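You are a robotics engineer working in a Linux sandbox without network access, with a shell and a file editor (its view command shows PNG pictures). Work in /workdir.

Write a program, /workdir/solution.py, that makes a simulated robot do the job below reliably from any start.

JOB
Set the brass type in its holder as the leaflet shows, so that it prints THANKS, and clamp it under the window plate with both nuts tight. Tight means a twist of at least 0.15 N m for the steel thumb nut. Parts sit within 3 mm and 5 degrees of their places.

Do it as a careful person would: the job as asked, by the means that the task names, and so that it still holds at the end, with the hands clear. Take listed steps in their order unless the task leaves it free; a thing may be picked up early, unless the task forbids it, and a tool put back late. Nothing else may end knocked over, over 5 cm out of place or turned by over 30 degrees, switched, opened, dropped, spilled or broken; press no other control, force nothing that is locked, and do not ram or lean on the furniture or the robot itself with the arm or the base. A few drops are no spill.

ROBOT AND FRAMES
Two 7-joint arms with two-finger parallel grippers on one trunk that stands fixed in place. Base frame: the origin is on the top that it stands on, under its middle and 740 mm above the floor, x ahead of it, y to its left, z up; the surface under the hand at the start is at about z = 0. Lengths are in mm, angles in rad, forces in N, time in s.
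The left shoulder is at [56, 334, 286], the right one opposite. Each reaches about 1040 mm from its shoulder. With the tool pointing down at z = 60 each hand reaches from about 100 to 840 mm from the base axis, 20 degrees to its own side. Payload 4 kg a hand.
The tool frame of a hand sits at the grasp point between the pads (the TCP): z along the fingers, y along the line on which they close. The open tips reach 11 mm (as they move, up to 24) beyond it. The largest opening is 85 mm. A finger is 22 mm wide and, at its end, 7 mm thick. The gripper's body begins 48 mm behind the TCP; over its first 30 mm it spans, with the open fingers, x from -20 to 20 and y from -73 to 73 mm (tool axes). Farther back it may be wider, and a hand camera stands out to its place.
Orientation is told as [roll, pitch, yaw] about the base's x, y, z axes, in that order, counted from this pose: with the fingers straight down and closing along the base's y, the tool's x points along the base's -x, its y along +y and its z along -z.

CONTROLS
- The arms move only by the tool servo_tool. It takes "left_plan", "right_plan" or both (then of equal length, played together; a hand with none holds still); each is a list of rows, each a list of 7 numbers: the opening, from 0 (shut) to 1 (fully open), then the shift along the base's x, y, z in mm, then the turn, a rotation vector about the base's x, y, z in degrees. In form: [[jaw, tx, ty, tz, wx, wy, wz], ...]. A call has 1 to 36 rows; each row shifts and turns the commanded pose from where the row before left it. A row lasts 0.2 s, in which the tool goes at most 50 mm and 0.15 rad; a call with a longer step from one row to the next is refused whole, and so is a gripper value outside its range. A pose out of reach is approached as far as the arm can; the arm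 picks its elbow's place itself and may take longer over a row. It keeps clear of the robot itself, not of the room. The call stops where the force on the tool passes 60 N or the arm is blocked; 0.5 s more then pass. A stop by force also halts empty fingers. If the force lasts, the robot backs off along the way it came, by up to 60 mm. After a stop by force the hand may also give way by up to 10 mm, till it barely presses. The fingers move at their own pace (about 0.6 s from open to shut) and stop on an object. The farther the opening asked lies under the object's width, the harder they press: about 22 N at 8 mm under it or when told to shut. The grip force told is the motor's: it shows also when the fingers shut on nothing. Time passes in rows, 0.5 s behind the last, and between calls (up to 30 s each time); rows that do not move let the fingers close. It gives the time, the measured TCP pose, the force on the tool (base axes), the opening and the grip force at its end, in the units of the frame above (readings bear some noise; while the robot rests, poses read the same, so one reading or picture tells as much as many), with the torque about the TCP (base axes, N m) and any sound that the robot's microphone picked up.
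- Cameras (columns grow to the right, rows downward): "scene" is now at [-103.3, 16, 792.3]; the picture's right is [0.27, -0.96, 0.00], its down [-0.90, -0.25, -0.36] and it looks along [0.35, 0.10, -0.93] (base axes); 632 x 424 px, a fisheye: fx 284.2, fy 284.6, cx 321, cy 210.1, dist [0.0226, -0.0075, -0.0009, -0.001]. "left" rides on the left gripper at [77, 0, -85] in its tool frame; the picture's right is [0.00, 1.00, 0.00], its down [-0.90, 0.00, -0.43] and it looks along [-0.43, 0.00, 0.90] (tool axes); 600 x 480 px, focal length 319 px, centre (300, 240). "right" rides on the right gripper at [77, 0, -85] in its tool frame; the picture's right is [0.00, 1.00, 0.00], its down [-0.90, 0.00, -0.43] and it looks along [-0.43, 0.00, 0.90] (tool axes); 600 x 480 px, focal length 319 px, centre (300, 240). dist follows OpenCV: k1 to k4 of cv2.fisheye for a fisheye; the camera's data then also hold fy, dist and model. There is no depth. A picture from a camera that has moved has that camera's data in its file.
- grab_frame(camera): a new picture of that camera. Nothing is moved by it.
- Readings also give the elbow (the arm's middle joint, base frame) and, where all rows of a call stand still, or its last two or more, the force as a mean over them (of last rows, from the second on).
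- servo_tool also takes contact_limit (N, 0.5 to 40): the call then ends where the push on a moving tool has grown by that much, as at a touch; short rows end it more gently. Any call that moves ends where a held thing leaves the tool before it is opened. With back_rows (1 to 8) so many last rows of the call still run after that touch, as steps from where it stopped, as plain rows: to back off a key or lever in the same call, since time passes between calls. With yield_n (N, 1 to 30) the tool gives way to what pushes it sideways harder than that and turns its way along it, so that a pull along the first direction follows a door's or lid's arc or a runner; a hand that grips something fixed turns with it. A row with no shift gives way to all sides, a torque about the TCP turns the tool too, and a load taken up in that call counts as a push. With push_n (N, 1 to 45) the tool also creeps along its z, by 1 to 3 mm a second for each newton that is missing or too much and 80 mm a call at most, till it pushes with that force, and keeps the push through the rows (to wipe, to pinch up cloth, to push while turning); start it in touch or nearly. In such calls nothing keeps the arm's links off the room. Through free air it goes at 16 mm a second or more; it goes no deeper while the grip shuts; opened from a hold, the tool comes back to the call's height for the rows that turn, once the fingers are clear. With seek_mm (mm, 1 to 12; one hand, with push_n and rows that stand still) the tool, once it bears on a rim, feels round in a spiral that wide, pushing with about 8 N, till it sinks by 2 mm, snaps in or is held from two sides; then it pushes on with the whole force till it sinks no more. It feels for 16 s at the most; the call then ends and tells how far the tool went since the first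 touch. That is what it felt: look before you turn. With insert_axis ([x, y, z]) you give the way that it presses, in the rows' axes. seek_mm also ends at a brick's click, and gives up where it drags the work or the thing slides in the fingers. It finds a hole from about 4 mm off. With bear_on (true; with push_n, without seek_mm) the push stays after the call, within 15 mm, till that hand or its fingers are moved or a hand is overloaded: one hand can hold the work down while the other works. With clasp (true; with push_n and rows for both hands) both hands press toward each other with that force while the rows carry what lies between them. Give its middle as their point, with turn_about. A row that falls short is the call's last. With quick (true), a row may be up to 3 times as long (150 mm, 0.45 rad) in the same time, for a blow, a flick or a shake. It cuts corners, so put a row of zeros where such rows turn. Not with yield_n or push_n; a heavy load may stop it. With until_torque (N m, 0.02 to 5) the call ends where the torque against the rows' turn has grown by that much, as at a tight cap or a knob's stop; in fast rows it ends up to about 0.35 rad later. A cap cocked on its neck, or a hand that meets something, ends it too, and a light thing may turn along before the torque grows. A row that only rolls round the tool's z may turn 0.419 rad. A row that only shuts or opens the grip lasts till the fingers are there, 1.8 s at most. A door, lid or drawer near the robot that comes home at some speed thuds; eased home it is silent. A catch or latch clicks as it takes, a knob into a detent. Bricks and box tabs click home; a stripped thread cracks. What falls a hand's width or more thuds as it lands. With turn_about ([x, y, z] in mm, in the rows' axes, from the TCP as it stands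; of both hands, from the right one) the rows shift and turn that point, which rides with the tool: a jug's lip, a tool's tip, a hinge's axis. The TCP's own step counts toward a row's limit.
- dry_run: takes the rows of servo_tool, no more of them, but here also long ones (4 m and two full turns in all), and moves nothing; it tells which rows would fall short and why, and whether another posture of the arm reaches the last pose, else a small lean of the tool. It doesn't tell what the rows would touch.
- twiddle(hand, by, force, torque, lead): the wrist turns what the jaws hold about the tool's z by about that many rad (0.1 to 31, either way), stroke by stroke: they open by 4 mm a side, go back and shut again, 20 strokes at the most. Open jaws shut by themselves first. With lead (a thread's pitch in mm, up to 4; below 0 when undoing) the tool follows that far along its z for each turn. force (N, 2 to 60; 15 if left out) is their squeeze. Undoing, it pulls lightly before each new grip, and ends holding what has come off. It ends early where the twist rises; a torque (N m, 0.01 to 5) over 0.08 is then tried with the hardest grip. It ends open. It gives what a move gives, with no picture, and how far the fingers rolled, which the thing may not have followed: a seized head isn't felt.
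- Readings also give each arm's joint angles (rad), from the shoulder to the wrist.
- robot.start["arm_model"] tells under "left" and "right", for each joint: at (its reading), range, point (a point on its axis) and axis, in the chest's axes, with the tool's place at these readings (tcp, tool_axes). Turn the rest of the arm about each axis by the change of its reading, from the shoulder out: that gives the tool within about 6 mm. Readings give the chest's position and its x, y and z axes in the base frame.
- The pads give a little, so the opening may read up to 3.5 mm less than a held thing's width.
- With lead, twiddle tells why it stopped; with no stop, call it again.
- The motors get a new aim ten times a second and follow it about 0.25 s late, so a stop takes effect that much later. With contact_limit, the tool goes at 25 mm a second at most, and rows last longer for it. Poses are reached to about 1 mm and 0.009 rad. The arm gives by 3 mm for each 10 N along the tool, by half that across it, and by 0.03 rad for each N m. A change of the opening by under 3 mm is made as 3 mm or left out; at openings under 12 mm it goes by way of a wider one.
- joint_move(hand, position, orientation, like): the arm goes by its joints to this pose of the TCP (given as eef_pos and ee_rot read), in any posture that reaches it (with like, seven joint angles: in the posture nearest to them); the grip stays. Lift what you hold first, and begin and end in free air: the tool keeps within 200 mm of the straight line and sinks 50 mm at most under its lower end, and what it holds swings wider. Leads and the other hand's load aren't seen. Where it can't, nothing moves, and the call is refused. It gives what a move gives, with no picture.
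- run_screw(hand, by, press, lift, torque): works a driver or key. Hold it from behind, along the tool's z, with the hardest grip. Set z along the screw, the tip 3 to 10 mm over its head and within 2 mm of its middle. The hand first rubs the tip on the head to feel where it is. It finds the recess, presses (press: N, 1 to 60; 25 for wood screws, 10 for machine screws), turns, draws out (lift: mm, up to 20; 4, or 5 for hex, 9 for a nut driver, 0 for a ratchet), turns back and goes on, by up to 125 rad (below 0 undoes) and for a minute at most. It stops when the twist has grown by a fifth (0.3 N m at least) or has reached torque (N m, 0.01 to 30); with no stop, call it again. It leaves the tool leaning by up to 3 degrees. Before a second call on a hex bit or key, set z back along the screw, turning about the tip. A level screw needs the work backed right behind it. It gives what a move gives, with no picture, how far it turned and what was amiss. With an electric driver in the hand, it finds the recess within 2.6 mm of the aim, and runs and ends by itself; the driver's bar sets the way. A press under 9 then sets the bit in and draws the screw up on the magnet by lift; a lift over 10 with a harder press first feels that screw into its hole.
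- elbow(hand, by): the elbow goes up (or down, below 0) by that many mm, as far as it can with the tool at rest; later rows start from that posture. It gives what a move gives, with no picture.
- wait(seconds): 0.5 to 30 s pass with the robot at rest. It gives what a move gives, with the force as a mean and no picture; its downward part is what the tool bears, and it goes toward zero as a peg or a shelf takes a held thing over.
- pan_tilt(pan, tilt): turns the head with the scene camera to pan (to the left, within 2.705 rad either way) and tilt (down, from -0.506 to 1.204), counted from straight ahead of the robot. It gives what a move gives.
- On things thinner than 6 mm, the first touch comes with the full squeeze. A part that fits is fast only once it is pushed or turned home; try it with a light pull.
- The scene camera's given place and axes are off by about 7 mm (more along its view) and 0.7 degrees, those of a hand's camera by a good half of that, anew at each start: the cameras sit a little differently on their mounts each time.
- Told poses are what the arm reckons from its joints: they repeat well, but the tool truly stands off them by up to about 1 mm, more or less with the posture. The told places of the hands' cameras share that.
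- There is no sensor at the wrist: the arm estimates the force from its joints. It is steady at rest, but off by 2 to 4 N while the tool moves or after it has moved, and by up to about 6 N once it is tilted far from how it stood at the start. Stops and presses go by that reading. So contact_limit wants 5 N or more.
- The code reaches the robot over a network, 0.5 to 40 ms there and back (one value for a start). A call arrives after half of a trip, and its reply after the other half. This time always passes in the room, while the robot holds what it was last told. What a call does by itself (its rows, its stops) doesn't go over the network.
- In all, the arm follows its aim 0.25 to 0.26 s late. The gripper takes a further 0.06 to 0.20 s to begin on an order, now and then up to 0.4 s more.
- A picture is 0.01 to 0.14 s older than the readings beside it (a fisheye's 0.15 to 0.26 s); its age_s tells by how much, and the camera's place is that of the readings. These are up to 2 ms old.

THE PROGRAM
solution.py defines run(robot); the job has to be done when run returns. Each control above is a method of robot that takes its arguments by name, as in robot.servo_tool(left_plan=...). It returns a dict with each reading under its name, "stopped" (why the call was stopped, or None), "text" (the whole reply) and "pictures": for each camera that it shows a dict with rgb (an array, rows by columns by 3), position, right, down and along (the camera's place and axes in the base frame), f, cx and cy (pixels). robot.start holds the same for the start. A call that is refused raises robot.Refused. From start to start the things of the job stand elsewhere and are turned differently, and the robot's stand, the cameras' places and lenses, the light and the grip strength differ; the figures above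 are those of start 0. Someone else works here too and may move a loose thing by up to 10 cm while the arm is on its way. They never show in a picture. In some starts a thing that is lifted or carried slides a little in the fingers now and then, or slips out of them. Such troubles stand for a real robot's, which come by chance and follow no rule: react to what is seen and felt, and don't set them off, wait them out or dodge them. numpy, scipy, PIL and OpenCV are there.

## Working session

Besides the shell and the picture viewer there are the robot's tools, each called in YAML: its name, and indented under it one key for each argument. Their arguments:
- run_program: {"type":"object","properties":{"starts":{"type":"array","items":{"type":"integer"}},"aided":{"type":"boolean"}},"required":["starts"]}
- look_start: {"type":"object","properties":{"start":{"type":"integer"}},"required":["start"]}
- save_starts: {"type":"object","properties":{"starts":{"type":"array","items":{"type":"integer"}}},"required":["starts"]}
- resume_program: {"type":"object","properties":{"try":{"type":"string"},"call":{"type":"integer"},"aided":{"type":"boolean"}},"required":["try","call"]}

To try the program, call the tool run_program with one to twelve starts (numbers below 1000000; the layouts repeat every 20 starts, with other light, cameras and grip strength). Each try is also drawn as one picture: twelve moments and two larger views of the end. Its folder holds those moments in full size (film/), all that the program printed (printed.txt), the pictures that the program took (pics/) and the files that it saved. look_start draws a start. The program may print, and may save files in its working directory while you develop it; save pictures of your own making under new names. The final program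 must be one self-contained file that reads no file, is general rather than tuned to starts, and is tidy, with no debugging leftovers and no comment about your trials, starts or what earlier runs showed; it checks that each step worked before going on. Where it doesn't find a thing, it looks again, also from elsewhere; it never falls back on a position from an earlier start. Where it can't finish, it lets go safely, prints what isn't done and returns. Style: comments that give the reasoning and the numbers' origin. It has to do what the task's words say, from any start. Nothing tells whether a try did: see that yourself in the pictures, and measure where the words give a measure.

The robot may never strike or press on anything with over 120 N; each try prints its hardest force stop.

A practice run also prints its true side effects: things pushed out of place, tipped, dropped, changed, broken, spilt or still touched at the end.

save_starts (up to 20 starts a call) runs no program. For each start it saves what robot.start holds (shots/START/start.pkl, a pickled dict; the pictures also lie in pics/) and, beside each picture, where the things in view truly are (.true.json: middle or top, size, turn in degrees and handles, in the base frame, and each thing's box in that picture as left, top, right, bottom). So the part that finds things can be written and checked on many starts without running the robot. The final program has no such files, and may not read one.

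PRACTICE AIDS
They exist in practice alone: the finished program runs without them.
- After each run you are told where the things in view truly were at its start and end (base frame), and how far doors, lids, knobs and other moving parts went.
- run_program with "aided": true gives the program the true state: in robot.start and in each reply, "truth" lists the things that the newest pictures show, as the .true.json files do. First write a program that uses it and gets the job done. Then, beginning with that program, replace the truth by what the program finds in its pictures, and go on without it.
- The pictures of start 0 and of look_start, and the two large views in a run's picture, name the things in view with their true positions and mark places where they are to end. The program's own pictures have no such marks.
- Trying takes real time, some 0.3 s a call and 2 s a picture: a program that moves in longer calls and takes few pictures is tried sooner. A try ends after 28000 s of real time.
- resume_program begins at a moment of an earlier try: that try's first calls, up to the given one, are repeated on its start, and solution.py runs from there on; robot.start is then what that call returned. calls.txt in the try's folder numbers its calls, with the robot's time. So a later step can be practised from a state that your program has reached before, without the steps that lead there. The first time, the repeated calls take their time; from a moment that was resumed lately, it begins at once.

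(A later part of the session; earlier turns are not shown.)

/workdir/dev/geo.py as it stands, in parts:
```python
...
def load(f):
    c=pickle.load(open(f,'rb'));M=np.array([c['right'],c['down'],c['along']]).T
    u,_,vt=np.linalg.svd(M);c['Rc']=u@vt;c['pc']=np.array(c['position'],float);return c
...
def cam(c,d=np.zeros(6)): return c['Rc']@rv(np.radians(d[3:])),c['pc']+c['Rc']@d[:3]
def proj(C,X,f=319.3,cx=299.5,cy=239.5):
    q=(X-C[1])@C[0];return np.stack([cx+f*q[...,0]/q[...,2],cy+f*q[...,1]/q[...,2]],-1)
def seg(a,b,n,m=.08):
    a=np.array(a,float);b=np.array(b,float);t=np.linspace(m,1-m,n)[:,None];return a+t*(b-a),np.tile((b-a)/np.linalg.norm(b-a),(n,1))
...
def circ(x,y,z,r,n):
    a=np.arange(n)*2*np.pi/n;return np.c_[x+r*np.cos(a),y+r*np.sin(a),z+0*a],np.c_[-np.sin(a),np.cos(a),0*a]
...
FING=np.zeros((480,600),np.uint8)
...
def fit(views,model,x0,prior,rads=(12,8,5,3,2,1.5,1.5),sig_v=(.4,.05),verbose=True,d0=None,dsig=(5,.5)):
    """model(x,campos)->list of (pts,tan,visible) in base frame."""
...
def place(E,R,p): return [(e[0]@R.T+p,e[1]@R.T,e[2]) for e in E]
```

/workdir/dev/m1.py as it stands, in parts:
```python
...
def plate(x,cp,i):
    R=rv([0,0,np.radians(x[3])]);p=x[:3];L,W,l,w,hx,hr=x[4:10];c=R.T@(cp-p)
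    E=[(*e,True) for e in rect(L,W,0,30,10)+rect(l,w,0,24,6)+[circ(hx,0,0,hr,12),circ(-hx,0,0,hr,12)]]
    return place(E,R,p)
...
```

View /workdir/w/a.png

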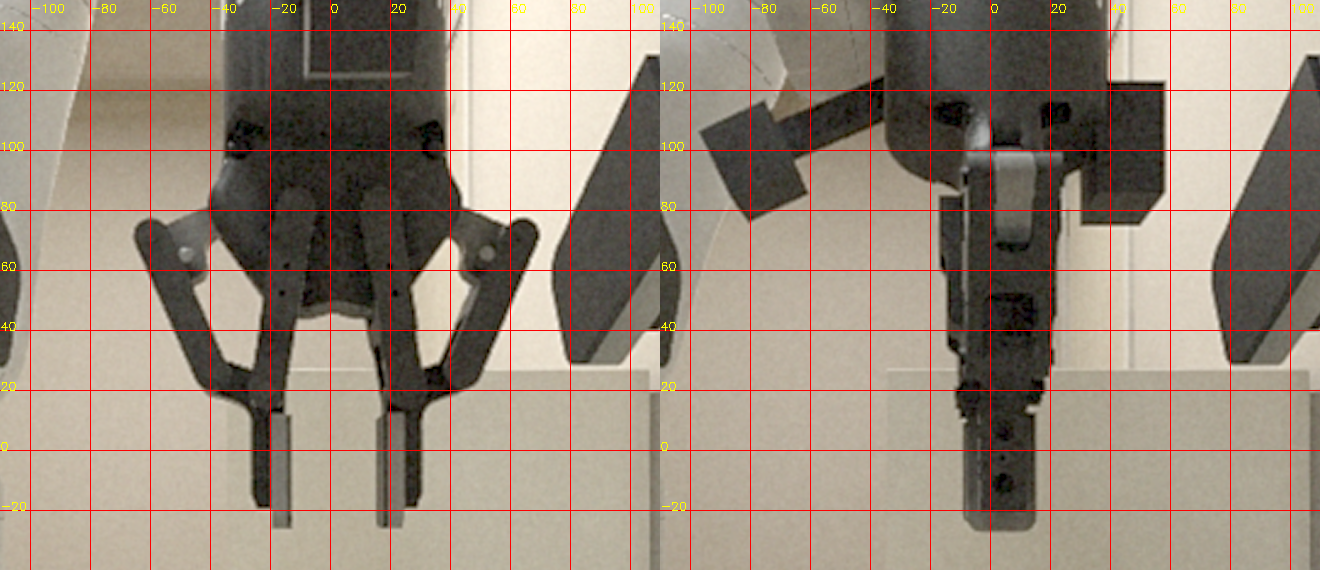

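View /workdir/w/b.png

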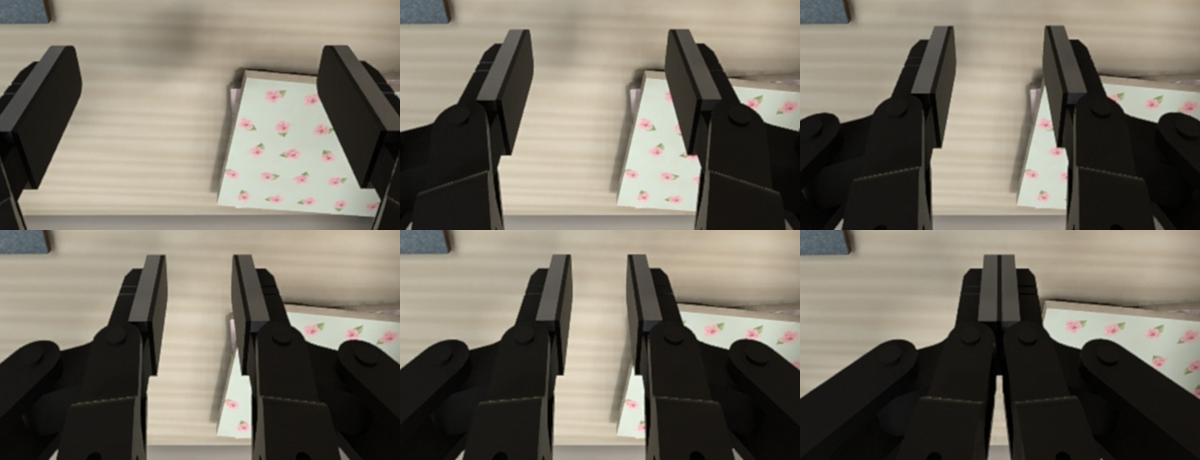

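```bash
cd /workdir; cat > dev/m5.py <<'EOF'
import sys,glob;sys.path.insert(0,'dev')
import geo
from geo import *
geo.FING[:]=0
D=np.array([0.2,0.9,6.0,-.34,.02,.18])
al=np.array([-.43,0,.903]);al/=np.linalg.norm(al);dn=np.cross(al,[0,1,0]);M=np.array([[0,1,0],dn,al]).T
for w in (853,685,512,424,344,252,212,132):
    c=load(f'runs/003_start0/jaw{w}.pkl');c['Rc']=M;c['pc']=np.array([77.,0,-85]);h=w/20
    def m(x,cp,i):
        E=[]
        for s in (-1,1):
            E+=[(*seg([9.5,s*(x[1])+x[2],x[0]],[9.5,s*(x[1]+7)+x[2],x[0]],8,.2),True),(*seg([-11,s*x[1]+x[2],x[0]-4],[-11,s*x[1]+x[2],x[0]-35],8),True)]
        return E
    t0=np.sqrt(57**2-(h-4.9)**2)-32.3
    x,d,dv=fit([c],m,[t0,h,0],[2,1,1],d0=D,dsig=(.001,.001),rads=(4,3,2,1.5),sig_v=(.001,.001),verbose=False);print(w,round(t0,2),x)
# nut
V=[load(f'runs/003_start0/{t}.pkl') for t in ('H12','H0','H1','H2','H8')]
def nut(x,cp,i):
    p=x[:3];c=cp-p;d=c[:2]/np.linalg.norm(c[:2]);P,T=circ(0,0,0,x[3],36);f=P[:,:2]@d/x[3]
    E=[(P,T,f<-.2),(*circ(0,0,0,x[4],16),True)]
    P,T=circ(0,0,-9.3,x[5],36);E.append((P,T,f>.3))
    n=np.array([-d[1],d[0]])
    for k in(-1,1):E.append((*seg([*(k*x[5]*n),-1],[*(k*x[5]*n),-9],5),True))
    return place(E,np.eye(3),p)
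for X in ([260,-136],[180,-138]):
  x,d,dv=fit(V,nut,[*X,18,10.5,3,11],[2,2,1,1,1,1],d0=D,dsig=(.001,.001),rads=(4,3,2,1.5),sig_v=(.1,.01),verbose=False);print(x)
# leaflet lean by plane sweep
A,B=[load(f'runs/002_start0/{t}.pkl') for t in ('leaf_all','leaf_bot2')]
best=[]
for lean in range(24,42):
  for foot in range(455,485):
    s,y=np.meshgrid(np.arange(20,130,1.),np.arange(-70,40,1.));P=np.dstack([foot+s*np.sin(np.radians(lean)),y,s*np.cos(np.radians(lean))])
    I=[];ok=True
    for v in (A,B):
        uv=proj(cam(v),P).astype('f4');g=cv2.remap(v['rgb'][...,0].astype('f4'),uv[...,0],uv[...,1],1);I.append(g-cv2.GaussianBlur(g,(0,0),4));ok=ok&(uv[...,1]<280)|(abs(uv[...,0]-297)<90)
    best.append((np.corrcoef(I[0][ok],I[1][ok])[0,1],lean,foot))
print(sorted(best)[-4:])
EOF
python3 dev/m5.py
```

```text
853 10.41 [ 9.36 42.97 -0.15]
685 16.56 [15.39 34.44 -0.13]
512 20.81 [19.43 25.87 -0.12]
424 22.32 [20.82 21.36 -0.11]
344 23.36 [21.82 17.33 -0.12]
252 24.18 [22.61 12.78 -0.13]
212 24.41 [22.88 10.71 -0.19]
132 24.67 [22.99  6.74 -0.13]
[ 259.7  -136.22   18.14   10.78    2.96   11.05]
[ 179.77 -136.96   19.24   10.75    2.94   11.45]
[(np.float64(0.6802176068769284), 37, 462), (np.float64(0.6806074358417632), 39, 460), (np.float64(0.6811575620956046), 39, 459), (np.float64(0.6813084822657691), 41, 456)]
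```

```bash
cd /workdir; cat > dev/p0_head.py <<'EOF'
"""Sets the brass type for THANKS in its holder and clamps it under the window plate.

Lengths are in mm, angles in degrees unless a name says otherwise, and poses are 4 x 4 matrices in the base frame.
"""
import itertools

import cv2
import numpy as np
from scipy.spatial.transform import Rotation


class Trouble(Exception):
    """A step has not worked out; the job goes on from a fresh look at the table."""


# ---------------------------------------------------------------- geometry

DOWN = np.diag([-1.0, 1.0, -1.0, 1.0])  # the tool's axes at zero roll, pitch and yaw


def shift(x=0.0, y=0.0, z=0.0):
    pose = np.eye(4)
    pose[:3, 3] = x, y, z
    return pose


def turn(x=0.0, y=0.0, z=0.0):
    """The pose that turns by this rotation vector."""
    pose = np.eye(4)
    pose[:3, :3] = cv2.Rodrigues(np.radians(np.array([x, y, z], float)))[0]
    return pose


def inverse(pose):
    result = np.eye(4)
    result[:3, :3] = pose[:3, :3].T
    result[:3, 3] = -pose[:3, :3].T @ pose[:3, 3]
    return result


def carry(pose, points):
    return np.asarray(points, float) @ pose[:3, :3].T + pose[:3, 3]


def rotation_vector(matrix):
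    return np.degrees(Rotation.from_matrix(matrix[:3, :3]).as_rotvec())


def offset(origin, pose):
    """Shift and turn from one pose to another, in the first one's axes."""
    relative = inverse(origin) @ pose
    return np.r_[relative[:3, 3], rotation_vector(relative)]


def moved(pose, step):
    """The opposite of offset."""
    return pose @ shift(*step[:3]) @ turn(*step[3:])


def unit(vectors):
    return vectors / np.maximum(np.linalg.norm(vectors, axis=-1, keepdims=True), 1e-9)


def tilt(pose):
    """The angle between a pose's z and straight up."""
    return np.degrees(np.arccos(np.clip(pose[2, 2], -1, 1)))


def heading(pose):
    """The turn about the vertical that is left once the pose is stood upright the shortest way."""
    return np.degrees(np.arctan2(pose[1, 0] - pose[0, 1], pose[0, 0] + pose[1, 1]))


def gap(first, second):
    """The distance between two poses, seen from above."""
    return np.linalg.norm(first[:2, 3] - second[:2, 3])


def box(x, y, z):
    """A box as its lowest and its highest corner; a single number is a size about zero."""
    return np.sort([np.array([-.5, .5]) * span if np.isscalar(span) else span for span in (x, y, z)], axis=1).T


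def corners(extent):
    return np.array(list(itertools.product(*extent.T)))


def skin(extent, spacing):
    """Points all over the faces of a box."""
    axes = [np.linspace(low, high, int(np.ceil((high - low) / spacing)) + 1) for low, high in extent.T]
    grid = np.stack(np.meshgrid(*axes), -1).reshape(-1, 3)
    return grid[np.isclose(grid[:, None], extent).any((1, 2))]


def box_distance(extent, points):
    """How far points lie outside a box; below zero inside it."""
    beyond = np.maximum(extent[0] - points, points - extent[1])
    return np.linalg.norm(np.maximum(beyond, 0), axis=-1) + np.minimum(beyond.max(-1), 0)


def box_hides(extent, eye, points):
    """Which of the lines from the eye to these points pass through a box."""
    rays = points - eye
    reach = (extent[:, None] - eye) / np.where(abs(rays) < 1e-9, 1e-9, rays)
    enter, leave = reach.min(0).max(1), reach.max(0).min(1)
    return (enter < leave) & (enter < 1) & (leave > 0)


EOF
cat > dev/collect.py <<'EOF'
import pickle
def tool(x,y,z,yaw=0,pitch=0): return shift(x,y,z)@turn(z=yaw)@turn(y=pitch)@DOWN
class H:
    def __init__(s,robot,n):
        s.robot=robot;s.n=n;s.jaw=1.;s.read(robot.start);s.base=np.array(robot.start['arm_model'][n]['point'][0][:2]);s.sign=1 if n=='left' else -1
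    def read(s,r):
        s.r=r;s.pose=shift(*r[s.n+'_eef_pos']);s.pose[:3,:3]=Rotation.from_euler('xyz',r[s.n+'_ee_rot']).as_matrix()@DOWN[:3,:3];s.q=r[s.n+'_joint angles'];return r
    def six(s,P):
        U=P@DOWN;h=heading(U);t=rotation_vector(U@turn(z=-h));return np.r_[P[:3,3],t[:2],h]
    def un(s,v): return shift(*v[:3])@turn(v[3],v[4],0)@turn(z=v[5])@DOWN
    def rows(s,P):
        a,b=s.six(s.pose),s.six(P);az=lambda v:np.degrees(np.arctan2(*(v[:2]-s.base)[::-1]))
        q=lambda y:np.degrees(s.q[6])-s.sign*(y-a[5]-(az(b)-az(a)))
        b[5]=min((b[5]+360*k for k in(-1,0,1)),key=lambda y:abs(q(y)))
        n=int(np.ceil(max(1,np.linalg.norm((b-a)[:3])/45,np.linalg.norm((b-a)[3:])/8)))
        Ps=[s.un(a+(b-a)*k/n) for k in range(n+1)]
        return [[s.jaw,*map(float,B[:3,3]-A[:3,3]),*map(float,rotation_vector(B@inverse(A)))] for A,B in zip(Ps,Ps[1:])]+[[s.jaw,0,0,0,0,0,0]]
    def ok(s,P):
        t=s.robot.dry_run(**{s.n+'_plan':s.rows(P)[:36]})['text']
        return 'short' not in t
    def go(s,P,**kw):
        rows=s.rows(P)
        for i in range(0,len(rows),36):
            r=s.read(s.robot.servo_tool(**{s.n+'_plan':rows[i:i+36]},**kw))
            if r['stopped']:print('STOP',r['stopped']);break
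        e=offset(P,s.pose)
        if np.abs(e).max()>2: print('SHORT',s.n,np.round(s.six(P)),np.round(e),np.round(np.degrees(s.q)))
    def pic(s,tag):
        r=s.robot.grab_frame(camera=s.n);c=r['pictures'][s.n]
        OUT[tag]=dict(c,hand=s.n,width=s.r[s.n+'_width'],pose=s.pose,truth=r.get('truth'),q=s.q,elbow=s.r[s.n+'_elbow']);return r
OUT={}
def run(robot):
    hs={n:H(robot,n) for n in('left','right')};T={}
    for h in hs.values(): h.go(tool(330,400*h.sign,300,60*h.sign))
    for h in hs.values():
        s=h.sign
        for i,v in enumerate([(260,150*s,280,0,12),(260,230*s,300,90*s,12),(260,30*s,300,90*s,12),(270,100*s,280,180*s,12)]):
            h.go(tool(*v));r=h.pic(f'{h.n}_S{i}');print(h.n,i,np.round(np.degrees(h.q)),h.r[h.n+'_elbow'])
            for t in r['truth'] if isinstance(r['truth'],list) else r['truth']['things']: T[t['name'],round(t['centre'][0]),round(t['centre'][1])]=t
        hol=[t for t in T.values() if t['name']=='type holder'][0];pl=[t for t in T.values() if t['name']=='window plate'][0]
        c=np.array(hol['centre'])*.7+np.array(pl['centre'])*.3
        for i,(yaw,pitch) in enumerate([(180,-20),(180,20),(90,0),(0,20),(0,-20)]):
            P=tool(0,0,0,yaw*s,pitch);cam=P@shift(77,0,-85)@turn(y=-14);p=c-carry(cam,[0,0,220])
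            h.go(shift(*p)@P);h.pic(f'{h.n}_C{i}')
        mine=[t for t in T.values() if ('letter' in t['name'] or 'nut' in t['name']) and ((t['centre'][1]>0)==(s>0))!=(t['centre'][0]<110 and abs(t['centre'][1])>140)] if 1 else []
        h.go(tool(280,0,130,90*s))
        for j,t in enumerate(mine):
            if t['tilt']==0 and t['centre'][2]==20 and np.random.rand()<.5: continue
            X=np.array(t['centre'])
            yaws=[180,135,225] if X[0]<150 else [0,45,90] if X[0]>420 else list(np.random.permutation([0,45,90,135,180]))
            for yaw in yaws:
                P=shift(*X[:2],X[2]+65)@tool(0,0,0,yaw*s)@shift(-15,0,0)
                if X[0]<110 and abs(X[1])>140: P=P@shift(40,0,0)@shift(0,-50*np.sign(X[1]),0)*1
                hub=P.copy();hub[0,3]=np.clip(P[0,3],220,330);hub[2,3]=110
                h.go(hub)
                if h.ok(P@shift(0,40,0)) and h.ok(P@shift(0,-40,0)):
                    for k in(0,1): h.go(P@shift(0,40-80*k,0));h.pic(f'{h.n}_O{j}_{k}');OUT[f'{h.n}_O{j}_{k}']['target']=t['name']
                    if abs(hub[0,3]-P[0,3])>20:h.go(hub)
                    break
            else: print('no view',t['name'],X)
        h.go(tool(300,100*s,250,90*s))
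        h.go(tool(330,400*s,300,60*s))
    pickle.dump(OUT,open('data.pkl','wb'))
EOF
cat dev/p0_head.py dev/collect.py > solution.py
```

```text
(no output)
```

run_program:
  starts: [8,18]
  aided: true

```text
start 8: the program ran to its end; ended at 141 s after 103 calls; force stops 0; side effects: none; picture: runs/006_start8/film.png
truly, at the start (base frame, mm): type holder middle [292.0, 67.0, 24.0], turned -2.0 degrees; brass letter t type middle [503.0, -23.0, 10.0], turned 1.0 degrees; brass letter h type middle [31.0, 150.0, 12.0], turned -76.0 degrees; brass letter a type middle [356.0, 258.0, 20.0], turned 58.0 degrees; brass letter n type middle [321.0, -84.0, 20.0], turned 96.0 degrees; brass letter k type middle [479.0, 79.0, 20.0], turned -179.0 degrees; brass letter s type middle [450.0, 225.0, 20.0], turned 110.0 degrees; window plate middle [394.0, -105.0, 21.0], turned -90.0 degrees; steel thumb nut middle [185.0, -207.0, 11.0], turned -26.0 degrees; steel thumb nut middle [336.0, 11.0, 13.0], turned 96.0 degrees; brass letter y type middle [429.0, 170.0, 20.0], turned -89.0 degrees; type project board middle [339.0, -15.0, 9.0], turned -90.0 degrees; stamp leaflet middle [614.0, -15.0, 133.0], turned -90.0 degrees; brass letter l type middle [234.0, 176.0, 20.0], turned -86.0 degrees; floral paper pad middle [619.0, 520.0, 14.0], turned -97.0 degrees; script paper pad middle [624.0, 525.0, 5.0], turned -86.0 degrees
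truly, at the end (base frame, mm): type holder middle [292.0, 67.0, 24.0], turned -2.0 degrees; brass letter t type middle [503.0, -23.0, 10.0], turned 1.0 degrees; brass letter h type middle [31.0, 150.0, 12.0], turned -76.0 degrees; brass letter a type middle [356.0, 258.0, 20.0], turned 58.0 degrees; brass letter n type middle [321.0, -84.0, 20.0], turned 96.0 degrees; brass letter k type middle [479.0, 79.0, 20.0], turned -179.0 degrees; brass letter s type middle [450.0, 225.0, 20.0], turned 110.0 degrees; window plate middle [394.0, -105.0, 21.0], turned -90.0 degrees; steel thumb nut middle [185.0, -207.0, 11.0], turned -26.0 degrees; steel thumb nut middle [336.0, 11.0, 13.0], turned 96.0 degrees; brass letter l type middle [234.0, 176.0, 20.0], turned -86.0 degrees; brass letter y type middle [429.0, 170.0, 20.0], turned -89.0 degrees; floral paper pad middle [619.0, 520.0, 14.0], turned -97.0 degrees; script paper pad middle [624.0, 525.0, 5.0], turned -86.0 degrees; lace bobbin middle [644.0, -575.0, 45.0], turned 90.0 degrees
left 0 [-19.  11. -62. 107.   2.  76. 137.] [129.0, 364.1, 699.9]
left 1 [-45. -18. -38. 120. -23.  78. 104.] [-39.0, 240.0, 684.9]
left 2 [-60. -21. -85. 106. -33.  73.  74.] [-27.1, 201.9, 677.0]
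left 3 [-56. -43. -62. 114. -37.  77.   2.] [-110.0, 94.9, 591.1]
right 0 [ 21.   5. -14. 109.  -6.  77. 147.] [92.0, -324.1, 704.9]
right 1 [  6. -13.  -3. 120. -13.  72.  86.] [-35.0, -343.9, 695.8]
right 2 [ 21.   3. -30. 107.  -7.  62.  41.] [80.9, -328.1, 706.1]
right 3 [ 25.  -1. -32. 114.  11.  61. -61.] [50.0, -341.0, 705.8]
no view steel thumb nut [ 185. -207.   11.]
STOP stopped in row 8 (right hand): the arm was blocked (upper arm on something outside); the commanded pose is now the measured one
SHORT right [ 330. -400.  300.    0.    0.  -60.] [ 3. -0. -0. -1.  0.  0.] [ -77.   47. -118.  110.   40.   95.   74.]

start 18: the program ran to its end; ended at 116 s after 88 calls; force stops 0; side effects: none; picture: runs/006_start18/film.png
truly, at the start (base frame, mm): type holder middle [234.0, -55.0, 24.0], turned -89.0 degrees; brass letter t type middle [430.0, -150.0, 20.0], turned 72.0 degrees; brass letter h type middle [173.0, 292.0, 20.0], turned -166.0 degrees; brass letter a type middle [353.0, 190.0, 20.0], turned 172.0 degrees; brass letter n type middle [433.0, 109.0, 20.0], turned 145.0 degrees; brass letter k type middle [350.0, 29.0, 20.0], turned -130.0 degrees; brass letter s type middle [284.0, 225.0, 20.0], turned -166.0 degrees; window plate middle [346.0, -143.0, 21.0], turned -89.0 degrees; steel thumb nut middle [68.0, -237.0, 5.0], turned -85.0 degrees; steel thumb nut middle [274.0, -224.0, 13.0], turned -83.0 degrees; stamp leaflet middle [564.0, -65.0, 133.0], turned -90.0 degrees; floral paper pad middle [569.0, 470.0, 14.0], turned -97.0 degrees; script paper pad middle [574.0, 475.0, 5.0], turned -86.0 degrees; type project board middle [289.0, -54.0, 9.0], turned -89.0 degrees; brass letter y type middle [375.0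, 133.0, 20.0], turned -88.0 degrees; brass letter l type middle [180.0, 135.0, 20.0], turned -84.0 degrees
truly, at the end (base frame, mm): type holder middle [234.0, -55.0, 24.0], turned -89.0 degrees; brass letter t type middle [430.0, -150.0, 20.0], turned 72.0 degrees; brass letter h type middle [173.0, 292.0, 20.0], turned -166.0 degrees; brass letter a type middle [353.0, 190.0, 20.0], turned 172.0 degrees; brass letter n type middle [433.0, 109.0, 20.0], turned 145.0 degrees; brass letter k type middle [350.0, 29.0, 20.0], turned -130.0 degrees; brass letter s type middle [284.0, 225.0, 20.0], turned -166.0 degrees; window plate middle [346.0, -143.0, 21.0], turned -89.0 degrees; steel thumb nut middle [68.0, -237.0, 5.0], turned -85.0 degrees; steel thumb nut middle [274.0, -224.0, 13.0], turned -83.0 degrees; floral paper pad middle [569.0, 470.0, 14.0], turned -97.0 degrees; brass letter y type middle [375.0, 133.0, 20.0], turned -88.0 degrees; script paper pad middle [574.0, 475.0, 5.0], turned -86.0 degrees; brass letter l type middle [180.0, 135.0, 20.0], turned -84.0 degrees; lace bobbin middle [594.0, -625.0, 45.0], turned 90.0 degrees
left 0 [ 34.   4.   1. 109.  -7.  77. 149.] [89.1, 316.0, 704.9]
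left 1 [ 26. -14.  12. 121.  -9.  70.  78.] [-29.1, 378.9, 694.0]
left 2 [ 38.   2. -12. 107.  -8.  62.  43.] [74.9, 324.9, 706.0]
left 3 [ 40.  -2. -16. 115.  11.  61. -61.] [51.0, 345.0, 706.0]
no view steel thumb nut [  68. -237.    5.]
right 0 [ 12.   6. -25. 108.  -5.  77. 145.] [100.1, -327.9, 705.0]
right 1 [ -5. -13. -11. 120. -15.  72.  89.] [-38.9, -326.9, 695.0]
right 2 [ 12.   3. -40. 107.  -6.  62.  41.] [83.1, -332.1, 706.1]
right 3 [ 16.  -2. -40. 114.  10.  60. -60.] [46.1, -341.0, 706.1]
```

```bash
cd /workdir; ls runs
```

```text
002_start0
003_start0
004_start0
005_start15
006_start18
006_start8
```

```bash
cd /workdir; python3 - <<'EOF'
import pickle,numpy as np
for s in (8,18):
    D=pickle.load(open(f'runs/006_start{s}/data.pkl','rb'))
    for k,v in D.items():
        P=v['pose']
        if s==8 or k[-2:]=='C4': print(k,np.round(P[:3,3]),round(np.degrees(np.arctan2(-P[0,1],P[1,1]))),np.round(np.degrees(v['q'])),v['elbow'])
d=pickle.load(open('shots/0/start.pkl','rb'))
EOF
python3 -c "
import cv2;im=cv2.imread('/workdir/runs/006_start8/film.png');print(im.shape);cv2.imwrite('/workdir/w/a.png',cv2.resize(im,None,fx=.7,fy=.7,interpolation=cv2.INTER_AREA))"
```

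```text
left_S0 [261. 149. 280.] 0 [-19.  11. -62. 107.   2.  76. 137.] [129.0, 364.1, 699.9]
left_S1 [260. 230. 300.] 90 [-45. -18. -38. 120. -23.  78. 104.] [-39.0, 240.0, 684.9]
left_S2 [260.  31. 300.] 90 [-60. -21. -85. 106. -33.  73.  74.] [-27.1, 201.9, 677.0]
left_S3 [270. 100. 281.] 180 [-56. -43. -62. 114. -37.  77.   2.] [-110.0, 94.9, 591.1]
left_C0 [344.  17. 152.] -180 [-107.  -55. -109.   89.  -51.   96.    5.] [148.1, -4.8, 525.1]
left_C1 [256.  16. 136.] 180 [ -57.  -44. -100.  123.  -45.   42.  -19.] [-112.0, 88.0, 584.1]
left_C2 [323.  39. 151.] 90 [-103.  -28. -134.  110.  -26.   52.   71.] [88.7, 126.9, 654.1]
left_C3 [388.  15. 135.] 0 [-133.  -43. -157.   83.  -25.   77.  163.] [244.1, 109.0, 593.1]
left_C4 [302.  15. 152.] 0 [ -84.  -25. -135.  119.   -2.   31.  125.] [23.9, 153.9, 667.0]
left_O1_0 [494. 119.  86.] 0 [-141.  -40. -155.   96.  -22.   48.  175.] [261.9, 145.0, 605.9]
left_O1_1 [494.  39.  84.] 0 [-133.  -45. -154.   88.  -22.   53.  167.] [251.0, 102.0, 584.0]
left_O2_0 [466. 265.  84.] 0 [-127.  -72.  -85.  109.  -72.   89. -123.] [294.0, 1.0, 407.0]
left_O2_1 [464. 184.  86.] 0 [-118.  -74.  -84.  106.  -73.   91. -135.] [238.0, -35.0, 396.0]
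left_O3_0 [317.  51.  78.] 45 [-109.  -34. -141.  117.  -34.   40.  124.] [122.0, 95.9, 630.0]
left_O3_1 [375.  -8.  78.] 45 [-111.  -42. -141.  100.  -33.   50.  120.] [147.9, 57.0, 594.0]
right_S0 [ 260. -150.  280.] 0 [ 21.   5. -14. 109.  -6.  77. 147.] [92.0, -324.1, 704.9]
right_S1 [ 261. -230.  300.] -90 [  6. -13.  -3. 120. -13.  72.  86.] [-35.0, -343.9, 695.8]
right_S2 [260. -29. 299.] -90 [ 21.   3. -30. 107.  -7.  62.  41.] [80.9, -328.1, 706.1]
right_S3 [ 271. -100.  280.] 180 [ 25.  -1. -32. 114.  11.  61. -61.] [50.0, -341.0, 705.8]
right_C0 [344.  15. 152.] -180 [ 25.  42. -29.  85.   4.  71. -51.] [316.2, -219.1, 601.0]
right_C1 [256.  16. 136.] 180 [  73.   23.   -3.  119.   35.   38. -104.] [113.8, -176.0, 674.0]
right_C2 [322.  -9. 151.] -90 [ 24.  31. -38. 105.  23.  52.  17.] [254.9, -250.0, 650.1]
right_C3 [390.  15. 135.] 0 [ 10.  60. -64.  77.  34.  82. 110.] [416.9, -278.1, 502.1]
right_C4 [300.  16. 153.] 0 [ 32.  32. -52. 114.  58.  57.  63.] [253.0, -220.1, 643.0]
right_O0_0 [518.  16.  75.] 0 [ 11.  62. -57.  75.  52.  70. 109.] [424.1, -264.9, 487.0]
right_O0_1 [518. -64.  75.] 0 [  1.  59. -58.  86.  53.  66. 111.] [417.0, -334.9, 509.0]
right_O1_0 [ 56. 138.  77.] 135 [  91.   38.    0.  100.   -0.   43. -135.] [63.0, -71.9, 617.9]
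right_O1_1 [112. 196.  77.] 135 [  85.   43.    0.   87.   -0.   49. -129.] [92.9, -42.1, 591.0]
left_C4 [245. -82. 152.] 0 [ 56.  32. -33. 106.  47.  56.  65.] [186.0, 153.0, 646.1]
right_C4 [245. -82. 152.] 0 [ 17.  29. -74. 133.  61.  58.  49.] [250.9, -283.1, 658.0]
(1000, 1280, 3)
```

View /workdir/w/a.png

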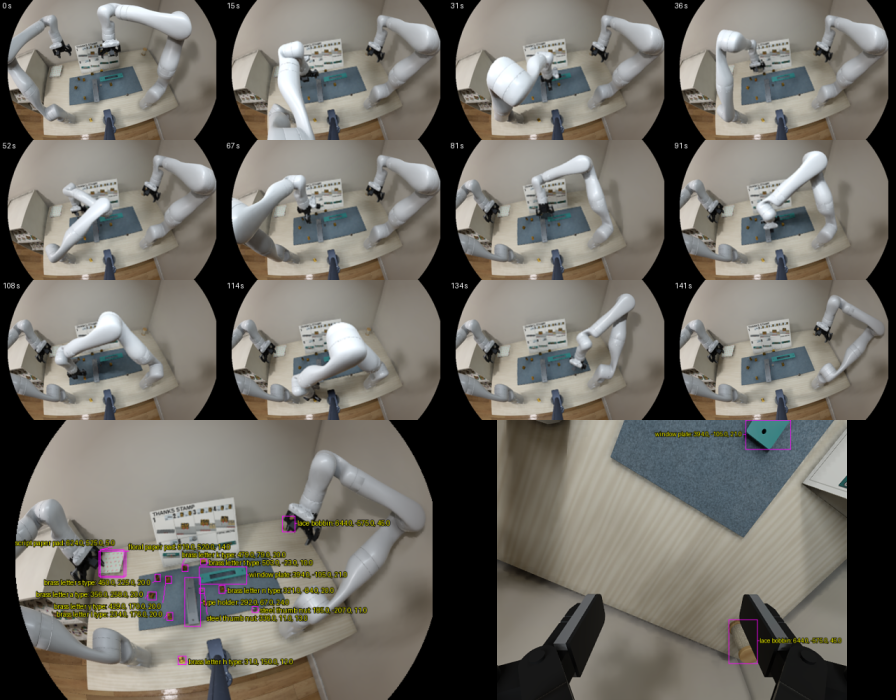

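```bash
cd /workdir; cat > dev/p2_kin.py <<'EOF'
class Arm:
    """An arm's kinematics, from the model in robot.start."""

    def __init__(self, model, chest):
        self.zero = np.array(model["at"])
        self.limits = np.array(model["range"])
        self.points = carry(chest, model["point"])
        self.axes = unit(np.array(model["axis"]) @ chest[:3, :3].T)
        self.tool = chest @ pose_of(model["tcp"], model["tool_axes"])

    def forward(self, angles):
        """The tool's pose, and a point and an axis of each joint."""
        pose, points, axes = np.eye(4), [], []
        for point, axis, angle in zip(self.points, self.axes, np.degrees(angles - self.zero)):
            points.append(carry(pose, point))
            axes.append(pose[:3, :3] @ axis)
            pose = pose @ shift(*point) @ turn(*axis * angle) @ shift(*-point)
        return pose @ self.tool, np.array(points), np.array(axes)

    def posture(self, pose):
        """Joint angles that reach a pose with the elbow straight up (third joint at zero), or None."""
        angles = np.radians([0.0, 20, 0, 110, 0, 50, 0])  # bent, with the tool down: its joints sum to 180
        for joint, column in ((0, 3), (6, 1)):  # first swing the arm towards the pose, then roll the tool
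            tool, points, axes = self.forward(angles)
            have, want = (p[:2, column] - points[0, :2] * (column == 3) for p in (tool, pose))
            angles[joint] = np.sign(axes[joint, 2]) * np.arctan2(have[0] * want[1] - have[1] * want[0], have @ want)
        free = [0, 1, 3, 4, 5, 6]
        for _ in range(40):
            tool, points, axes = self.forward(angles)
            error = np.r_[(pose - tool)[:3, 3] / 300, np.radians(rotation_vector(pose @ inverse(tool)))]
            if np.linalg.norm(error) < 1e-3:
                angles = (angles + np.pi) % (2 * np.pi) - np.pi
                spare = np.minimum(angles - self.limits[:, 0], self.limits[:, 1] - angles)
                return angles if spare.min() > 0.06 else None
            jacobian = np.c_[np.cross(axes, tool[:3, 3] - points) / 300, axes][free].T
            step = np.linalg.solve(jacobian.T @ jacobian + 1e-3 * np.eye(6), jacobian.T @ error)
            angles[free] += step / max(1, abs(step).max() / 0.5)
        return None


EOF
python3 - <<'EOF'
s=open('/workdir/dev/p0_head.py').read()
s=s.replace('''def inverse(pose):''','''def pose_of(position, axes):
    """The pose with these x, y and z axes, which may have been rounded."""
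    left, _, right = np.linalg.svd(np.transpose(axes))
    pose = shift(*position)
    pose[:3, :3] = left @ right
    return pose


def inverse(pose):''')
open('/workdir/dev/p0_head.py','w').write(s)
s=open('/workdir/dev/collect.py').read()
s=s.replace("    def ok(s,P):\n        t=s.robot.dry_run(**{s.n+'_plan':s.rows(P)[:36]})['text']\n        return 'short' not in t\n",'''    def ok(s,P):
        if s.arm.posture(P) is None: return False
        t=s.robot.dry_run(**{s.n+'_plan':s.rows(P)[:36]})['text']
        if 'short' in t: print(t)
        return 'no clear posture' not in t
    def jm(s,P):
        q=s.arm.posture(P);t0=s.r['clock'];q0=np.array(s.q)
        if q is None: print('no posture',s.six(P));return
        try: r=s.read(s.robot.joint_move(hand=s.n,position=P[:3,3].tolist(),orientation=Rotation.from_matrix((P@DOWN)[:3,:3]).as_euler('xyz').tolist(),like=q.tolist()))
        except s.robot.Refused as e: print('refused',e);return
        print(s.n,'jm',round(r['clock']-t0,1),'dq',round(np.degrees(abs(q-q0).max())),np.round(np.degrees(s.q-q)),np.round(offset(P,s.pose),1),r['stopped'],r['text'].split('clock')[0])
''')
s=s.replace("s.sign=1 if n=='left' else -1","s.sign=1 if n=='left' else -1;s.arm=Arm(robot.start['arm_model'][n],pose_of(robot.start['chest position'],robot.start['chest axes']))")
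i=s.index('def run')
s=s[:i]+s[i:].replace('h.go(','h.jm(').replace('h.jm(P@shift(0,40-80*k,0))','(h.go if k else h.jm)(P@shift(0,40-80*k,0))').replace(";print(h.n,i,np.round(np.degrees(h.q)),h.r[h.n+'_elbow'])","")
s=s.replace("P=shift(*X[:2],X[2]+65)","P=shift(*X[:2],X[2]+70)").replace("if X[0]<110 and abs(X[1])>140: P=P@shift(40,0,0)@shift(0,-50*np.sign(X[1]),0)*1","if X[0]<190 and abs(X[1])>140: P=shift(45,-35*np.sign(X[1]),10)@P")
s=s.replace("!=(t['centre'][0]<110 and abs(t['centre'][1])>140)]","!=(np.hypot(t['centre'][0]-60,abs(t['centre'][1])-330)<230)]")
open('/workdir/dev/collect.py','w').write(s)
EOF
cat dev/p0_head.py dev/p2_kin.py dev/collect.py > solution.py
```

```text
(no output)
```

run_program:
  starts: [8,18]
  aided: true

```text
start 8: the program ran to its end; ended at 176 s after 85 calls; force stops 0; side effects: none; picture: runs/007_start8/film.png
truly, at the start (base frame, mm): type holder middle [292.0, 67.0, 24.0], turned -2.0 degrees; brass letter t type middle [503.0, -23.0, 10.0], turned 1.0 degrees; brass letter h type middle [31.0, 150.0, 12.0], turned -76.0 degrees; brass letter a type middle [356.0, 258.0, 20.0], turned 58.0 degrees; brass letter n type middle [321.0, -84.0, 20.0], turned 96.0 degrees; brass letter k type middle [479.0, 79.0, 20.0], turned -179.0 degrees; brass letter s type middle [450.0, 225.0, 20.0], turned 110.0 degrees; window plate middle [394.0, -105.0, 21.0], turned -90.0 degrees; steel thumb nut middle [185.0, -207.0, 11.0], turned -26.0 degrees; steel thumb nut middle [336.0, 11.0, 13.0], turned 96.0 degrees; brass letter y type middle [429.0, 170.0, 20.0], turned -89.0 degrees; type project board middle [339.0, -15.0, 9.0], turned -90.0 degrees; stamp leaflet middle [614.0, -15.0, 133.0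], turned -90.0 degrees; brass letter l type middle [234.0, 176.0, 20.0], turned -86.0 degrees; floral paper pad middle [619.0, 520.0, 14.0], turned -97.0 degrees; script paper pad middle [624.0, 525.0, 5.0], turned -86.0 degrees
truly, at the end (base frame, mm): type holder middle [292.0, 67.0, 24.0], turned -2.0 degrees; brass letter t type middle [503.0, -23.0, 10.0], turned 1.0 degrees; brass letter h type middle [31.0, 150.0, 12.0], turned -76.0 degrees; brass letter a type middle [356.0, 258.0, 20.0], turned 58.0 degrees; brass letter n type middle [321.0, -84.0, 20.0], turned 96.0 degrees; brass letter k type middle [479.0, 79.0, 20.0], turned -179.0 degrees; brass letter s type middle [450.0, 225.0, 20.0], turned 110.0 degrees; window plate middle [394.0, -105.0, 21.0], turned -90.0 degrees; steel thumb nut middle [185.0, -207.0, 11.0], turned -26.0 degrees; steel thumb nut middle [336.0, 11.0, 13.0], turned 96.0 degrees; brass letter l type middle [234.0, 176.0, 20.0], turned -86.0 degrees; brass letter y type middle [429.0, 170.0, 20.0], turned -89.0 degrees; floral paper pad middle [619.0, 520.0, 14.0], turned -97.0 degrees; script paper pad middle [624.0, 525.0, 5.0], turned -86.0 degrees; lace bobbin middle [644.0, -575.0, 45.0], turned 90.0 degrees
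3 -0.3 -0.2  0.2] None 
left jm 9.9 dq 183 [-0.  0. -0. -0.  0.  0.  0.] [ 0.2 -0.3  0.6  0.  -0.3  0.1] None 
left jm 1.0 dq 4 [-0.  0. -0. -0.  0.  0.  0.] [-0.3  0.1  0.4  0.1 -0.3  0.1] None 
left jm 4.0 dq 65 [-1. -0. -1.  0.  1. -0. -1.] [ 0.5  0.3 -0.1  0.1 -0.  -0.2] None 
left jm 1.0 dq 7 [-1. -0. -1. -0.  1. -0. -2.] [ 0.1 -0.1 -0.1  0.2 -0.  -0.2] None 
left jm 3.4 dq 52 [-1. -0. -1.  0.  0. -0. -0.] [ 0.1 -0.4  0.   0.3  0.1 -0.1] None 
no posture [223.39339828 186.60660172 110.           0.           0.
 135.        ]
no posture [234. 191. 110.   0.   0.  90.]
left jm 2.9 dq 44 [-1.  0. -1.  0.  1. -0. -1.] [-0.2 -0.1  0.4 -0.  -0.2 -0.1] None 
no posture [220. 176. 110.   0.   0. 180.]
no view brass letter l type [234. 176.  20.]
left jm 5.4 dq 93 [ 2.  0.  2.  0. -0. -0.  0.] [ 0.2 -0.2  0.3  0.1 -0.  -0.1] None 
left jm 5.2 dq 88 [ 2. -0.  2.  0. -0.  0.  0.] [0.  0.2 0.2 0.1 0.1 0.1] None 
right jm 92.4 dq 39 [-2.  0. -2. -0.  0.  0. -0.] [ 0.4  0.8  0.3  0.1  0.2 -0.1] None 
right jm 3.9 dq 64 [ 2. -0.  2.  0.  0. -0. -0.] [-0.3 -0.3  0.3 -0.2  0.1 -0.2] None 
right jm 2.7 dq 40 [-6.  0. -6. -0.  1. -0. -1.] [ 0.1  0.1  0.1 -0.1 -0.2  0. ] None 
right jm 6.1 dq 106 [-12.   0. -12.  -0.  -0.   0.   1.] [-0.1  0.2 -0.2 -0.2 -0.  -0.3] None 
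right jm 2.4 dq 40 [-0.  0. -1. -0.  0.  0. -0.] [-0.1  0.2  0.3 -0.2 -0.1  0.2] None 
right jm 4.1 dq 66 [ 1.  0.  1. -0. -1.  0.  1.] [-0.1 -0.5 -0.3 -0.1 -0.1  0.1] None 
right jm 7.7 dq 140 [-2.  0. -3. -0.  2.  0. -2.] [-0.3 -0.2 -0.5 -0.1 -0.3  0.1] None 
right jm 6.0 dq 109 [-2.  0. -3. -0.  2. -0. -2.] [-0.1  0.  -0.1 -0.  -0.   0.1] None 
right jm 3.6 dq 57 [-0.  0. -1. -0.  0.  0. -0.] [ 0.2 -0.1 -0.2  0.1  0.  -0.2] None 
right jm 3.5 dq 54 [-1.  0. -1.  0.  1. -0. -1.] [-0.5 -0.4  0.3 -0.1 -0.1 -0.1] None 
right jm 5.7 dq 98 [-1.  0. -2. -0.  1.  0. -1.] [-0.3  0.3 -0.2 -0.1  0.2 -0.1] None 
right jm 2.2 dq 34 [-1.  0. -2. -0.  1.  0. -1.] [-0.3 -0.3  0.4 -0.1  0.3 -0.1] None 
right jm 1.8 dq 23 [ 0. -0.  0.  0. -0. -0.  0.] [ 0.7 -0.2 -0.2 -0.1 -0.2 -0. ] None 
right jm 10.8 dq 202 [ 1.  0.  1. -0. -1.  0.  1.] [ 0.3 -0.1  0.1  0.   0.  -0.2] None 
right jm 1.7 dq 21 [ 1. -0.  1.  0. -1. -0.  1.] [-0.4 -0.2 -0.2  0.   0.1 -0.2] None 
right jm 1.7 dq 21 [ 1. -0.  1.  0. -1.  0.  1.] [ 0.2  0.3 -0.2  0.1 -0.1  0.3] None 
right jm 6.5 dq 116 [-5.  0. -5. -0.  1. -0. -1.] [-0.4  0.1  0.   0.1  0.   0.1] None 
right jm 5.2 dq 89 [ 4.  0.  4. -0. -0.  0. -0.] [-0.3 -0.2 -0.3  0.1  0.3  0.1] None

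start 18: the program ran to its end; ended at 221 s after 104 calls; force stops 0; side effects: none; picture: runs/007_start18/film.png
truly, at the start (base frame, mm): type holder middle [234.0, -55.0, 24.0], turned -89.0 degrees; brass letter t type middle [430.0, -150.0, 20.0], turned 72.0 degrees; brass letter h type middle [173.0, 292.0, 20.0], turned -166.0 degrees; brass letter a type middle [353.0, 190.0, 20.0], turned 172.0 degrees; brass letter n type middle [433.0, 109.0, 20.0], turned 145.0 degrees; brass letter k type middle [350.0, 29.0, 20.0], turned -130.0 degrees; brass letter s type middle [284.0, 225.0, 20.0], turned -166.0 degrees; window plate middle [346.0, -143.0, 21.0], turned -89.0 degrees; steel thumb nut middle [68.0, -237.0, 5.0], turned -85.0 degrees; steel thumb nut middle [274.0, -224.0, 13.0], turned -83.0 degrees; stamp leaflet middle [564.0, -65.0, 133.0], turned -90.0 degrees; floral paper pad middle [569.0, 470.0, 14.0], turned -97.0 degrees; script paper pad middle [574.0, 475.0, 5.0], turned -86.0 degrees; type project board middle [289.0, -54.0, 9.0], turned -89.0 degrees; brass letter y type middle [375.0, 133.0, 20.0], turned -88.0 degrees; brass letter l type middle [180.0, 135.0, 20.0], turned -84.0 degrees
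truly, at the end (base frame, mm): type holder middle [234.0, -55.0, 24.0], turned -89.0 degrees; brass letter t type middle [430.0, -150.0, 20.0], turned 72.0 degrees; brass letter h type middle [173.0, 292.0, 20.0], turned -166.0 degrees; brass letter a type middle [353.0, 190.0, 20.0], turned 172.0 degrees; brass letter n type middle [433.0, 109.0, 20.0], turned 145.0 degrees; brass letter k type middle [350.0, 29.0, 20.0], turned -130.0 degrees; brass letter s type middle [284.0, 225.0, 20.0], turned -166.0 degrees; window plate middle [346.0, -143.0, 21.0], turned -89.0 degrees; steel thumb nut middle [68.0, -237.0, 5.0], turned -85.0 degrees; steel thumb nut middle [274.0, -224.0, 13.0], turned -83.0 degrees; floral paper pad middle [569.0, 470.0, 14.0], turned -97.0 degrees; brass letter y type middle [375.0, 133.0, 20.0], turned -88.0 degrees; script paper pad middle [574.0, 475.0, 5.0], turned -86.0 degrees; brass letter l type middle [180.0, 135.0, 20.0], turned -84.0 degrees; lace bobbin middle [594.0, -625.0, 45.0], turned 90.0 degrees
last pose from here; it does with the tool turned by [-0.262, 0.0, 0.0] rad about the base axes)
left jm 5.3 dq 90 [ 1. -0.  2. -0. -1.  0.  1.] [ 0.  -0.1  0.1  0.   0.1 -0.2] None 
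left jm 1.3 dq 10 [ 0.  0.  1. -0. -1.  0.  0.] [ 0.3 -0.1  0.3  0.   0.2 -0.1] None 
left jm 1.5 dq 15 [-0.  0. -0. -0.  0.  0. -0.] [ 0.1 -0.   0.1  0.2 -0.  -0.1] None 
left jm 9.5 dq 175 [-2. -0. -2.  0.  1. -0. -1.] [ 0.  -0.2 -0.3  0.1  0.3 -0. ] None 
left jm 1.0 dq 4 [ 0. -0.  1.  0. -1. -0.  1.] [-0.6  0.6  0.7  0.1  0.2  0.1] None 
left jm 1.3 dq 12 [-0. -0. -1. -0.  1.  0. -1.] [-0.1  0.5 -0.6  0.2 -0.3  0.2] None 
left jm 2.2 dq 28 [-3.  0. -4. -0.  1.  0. -1.] [ 0.2  0.  -0.3  0.1 -0.2  0.2] None 
left jm 5.2 dq 89 [ 2. -0.  2.  0. -0. -0. -0.] [ 0.   0.4  0.7  0.2  0.1 -0.3] None 
right jm 119.3 dq 51 [-7.  0. -7. -0.  0.  0. -1.] [ 0.2  0.8 -0.3  0.  -0.   0. ] None 
right jm 4.0 dq 63 [ 2. -0.  1.  0.  1. -0. -1.] [ 0.1  0.  -0.2 -0.2 -0.2  0.1] None 
right jm 2.8 dq 39 [-9.  0. -9. -0.  1.  0. -1.] [ 0.4 -0.2 -0.  -0.3 -0.3  0.2] None 
right jm 6.1 dq 105 [-14.   0. -14.  -1.  -1.   0.   1.] [-0.  -0.4 -0.4 -0.1 -0.2 -0.1] None 
right jm 2.4 dq 33 [-0.  0. -1. -0.  0.  0. -0.] [ 0.3  0.4  0.  -0.  -0.1  0.3] None 
right jm 5.1 dq 85 [ 0.  0.  0. -0. -0.  0.  0.] [-0.1  0.1  0.3 -0.1 -0.   0.1] None 
right jm 8.6 dq 157 [-3.  0. -3. -0.  1.  0. -1.] [-0.   0.1  0.4 -0.  -0.1 -0.2] None 
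right jm 6.3 dq 112 [-3.  0. -5.  0.  2. -1. -2.] [-0.2  0.  -0.7 -0.2 -0.2 -0. ] None 
right jm 4.5 dq 73 [-1.  0. -1.  0.  1.  0. -1.] [-0.1  0.   0.4  0.  -0.2 -0.2] None 
right jm 3.0 dq 44 [-1. -0. -1. -0.  0.  0. -0.] [-0.5  0.   0.4  0.1  0.   0. ] None 
right jm 6.2 dq 108 [ 0.  0.  1. -0. -1.  0.  1.] [ 0.3  0.1  0.3 -0.2 -0.1 -0.2] None 
right jm 1.3 dq 12 [ 0.  0.  1.  0. -1.  0.  1.] [-0.8  0.  -0.1 -0.  -0.1 -0.3] None 
right jm 10.2 dq 189 [-4.  0. -4. -0.  2.  0. -2.] [-0.1  0.4 -0.6 -0.1  0.2  0.2] None 
right jm 3.0 dq 45 [-2.  0. -3. -0.  1.  0. -1.] [-0.2 -0.2 -0.2 -0.2  0.1  0.2] None 
no posture [ 263.39339828 -234.60660172  110.            0.            0.
 -135.        ]
right jm 5.2 dq 87 [ 0. -0.  0. -0. -0. -0.  1.] [ 0.2  0.5  0.1 -0.   0.1  0. ] None 
right jm 5.5 dq 95 [ 1. -0.  1.  0. -1. -0.  1.] [ 0.1 -0.4  0.4  0.   0.1 -0.1] None 
no view steel thumb nut [ 274. -224.   13.]
right jm 4.4 dq 74 [-2. -0. -2.  0.  0. -0. -0.] [ 0.2 -0.1 -0.2 -0.   0.2  0.2] None 
right jm 5.2 dq 89 [ 4. -0.  5.  0. -0. -0.  0.] [-0.1  0.   0.3 -0.3  0.  -0. ] None
```

```bash
cd /workdir; sed -i 's/^import pickle$/import pickle\n_log=open("log.txt","w")\nimport builtins\ndef print(*a): builtins.print(*a,file=_log,flush=True)/' dev/collect.py; cat dev/p0_head.py dev/p2_kin.py dev/collect.py > solution.py
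```

```text
(no output)
```

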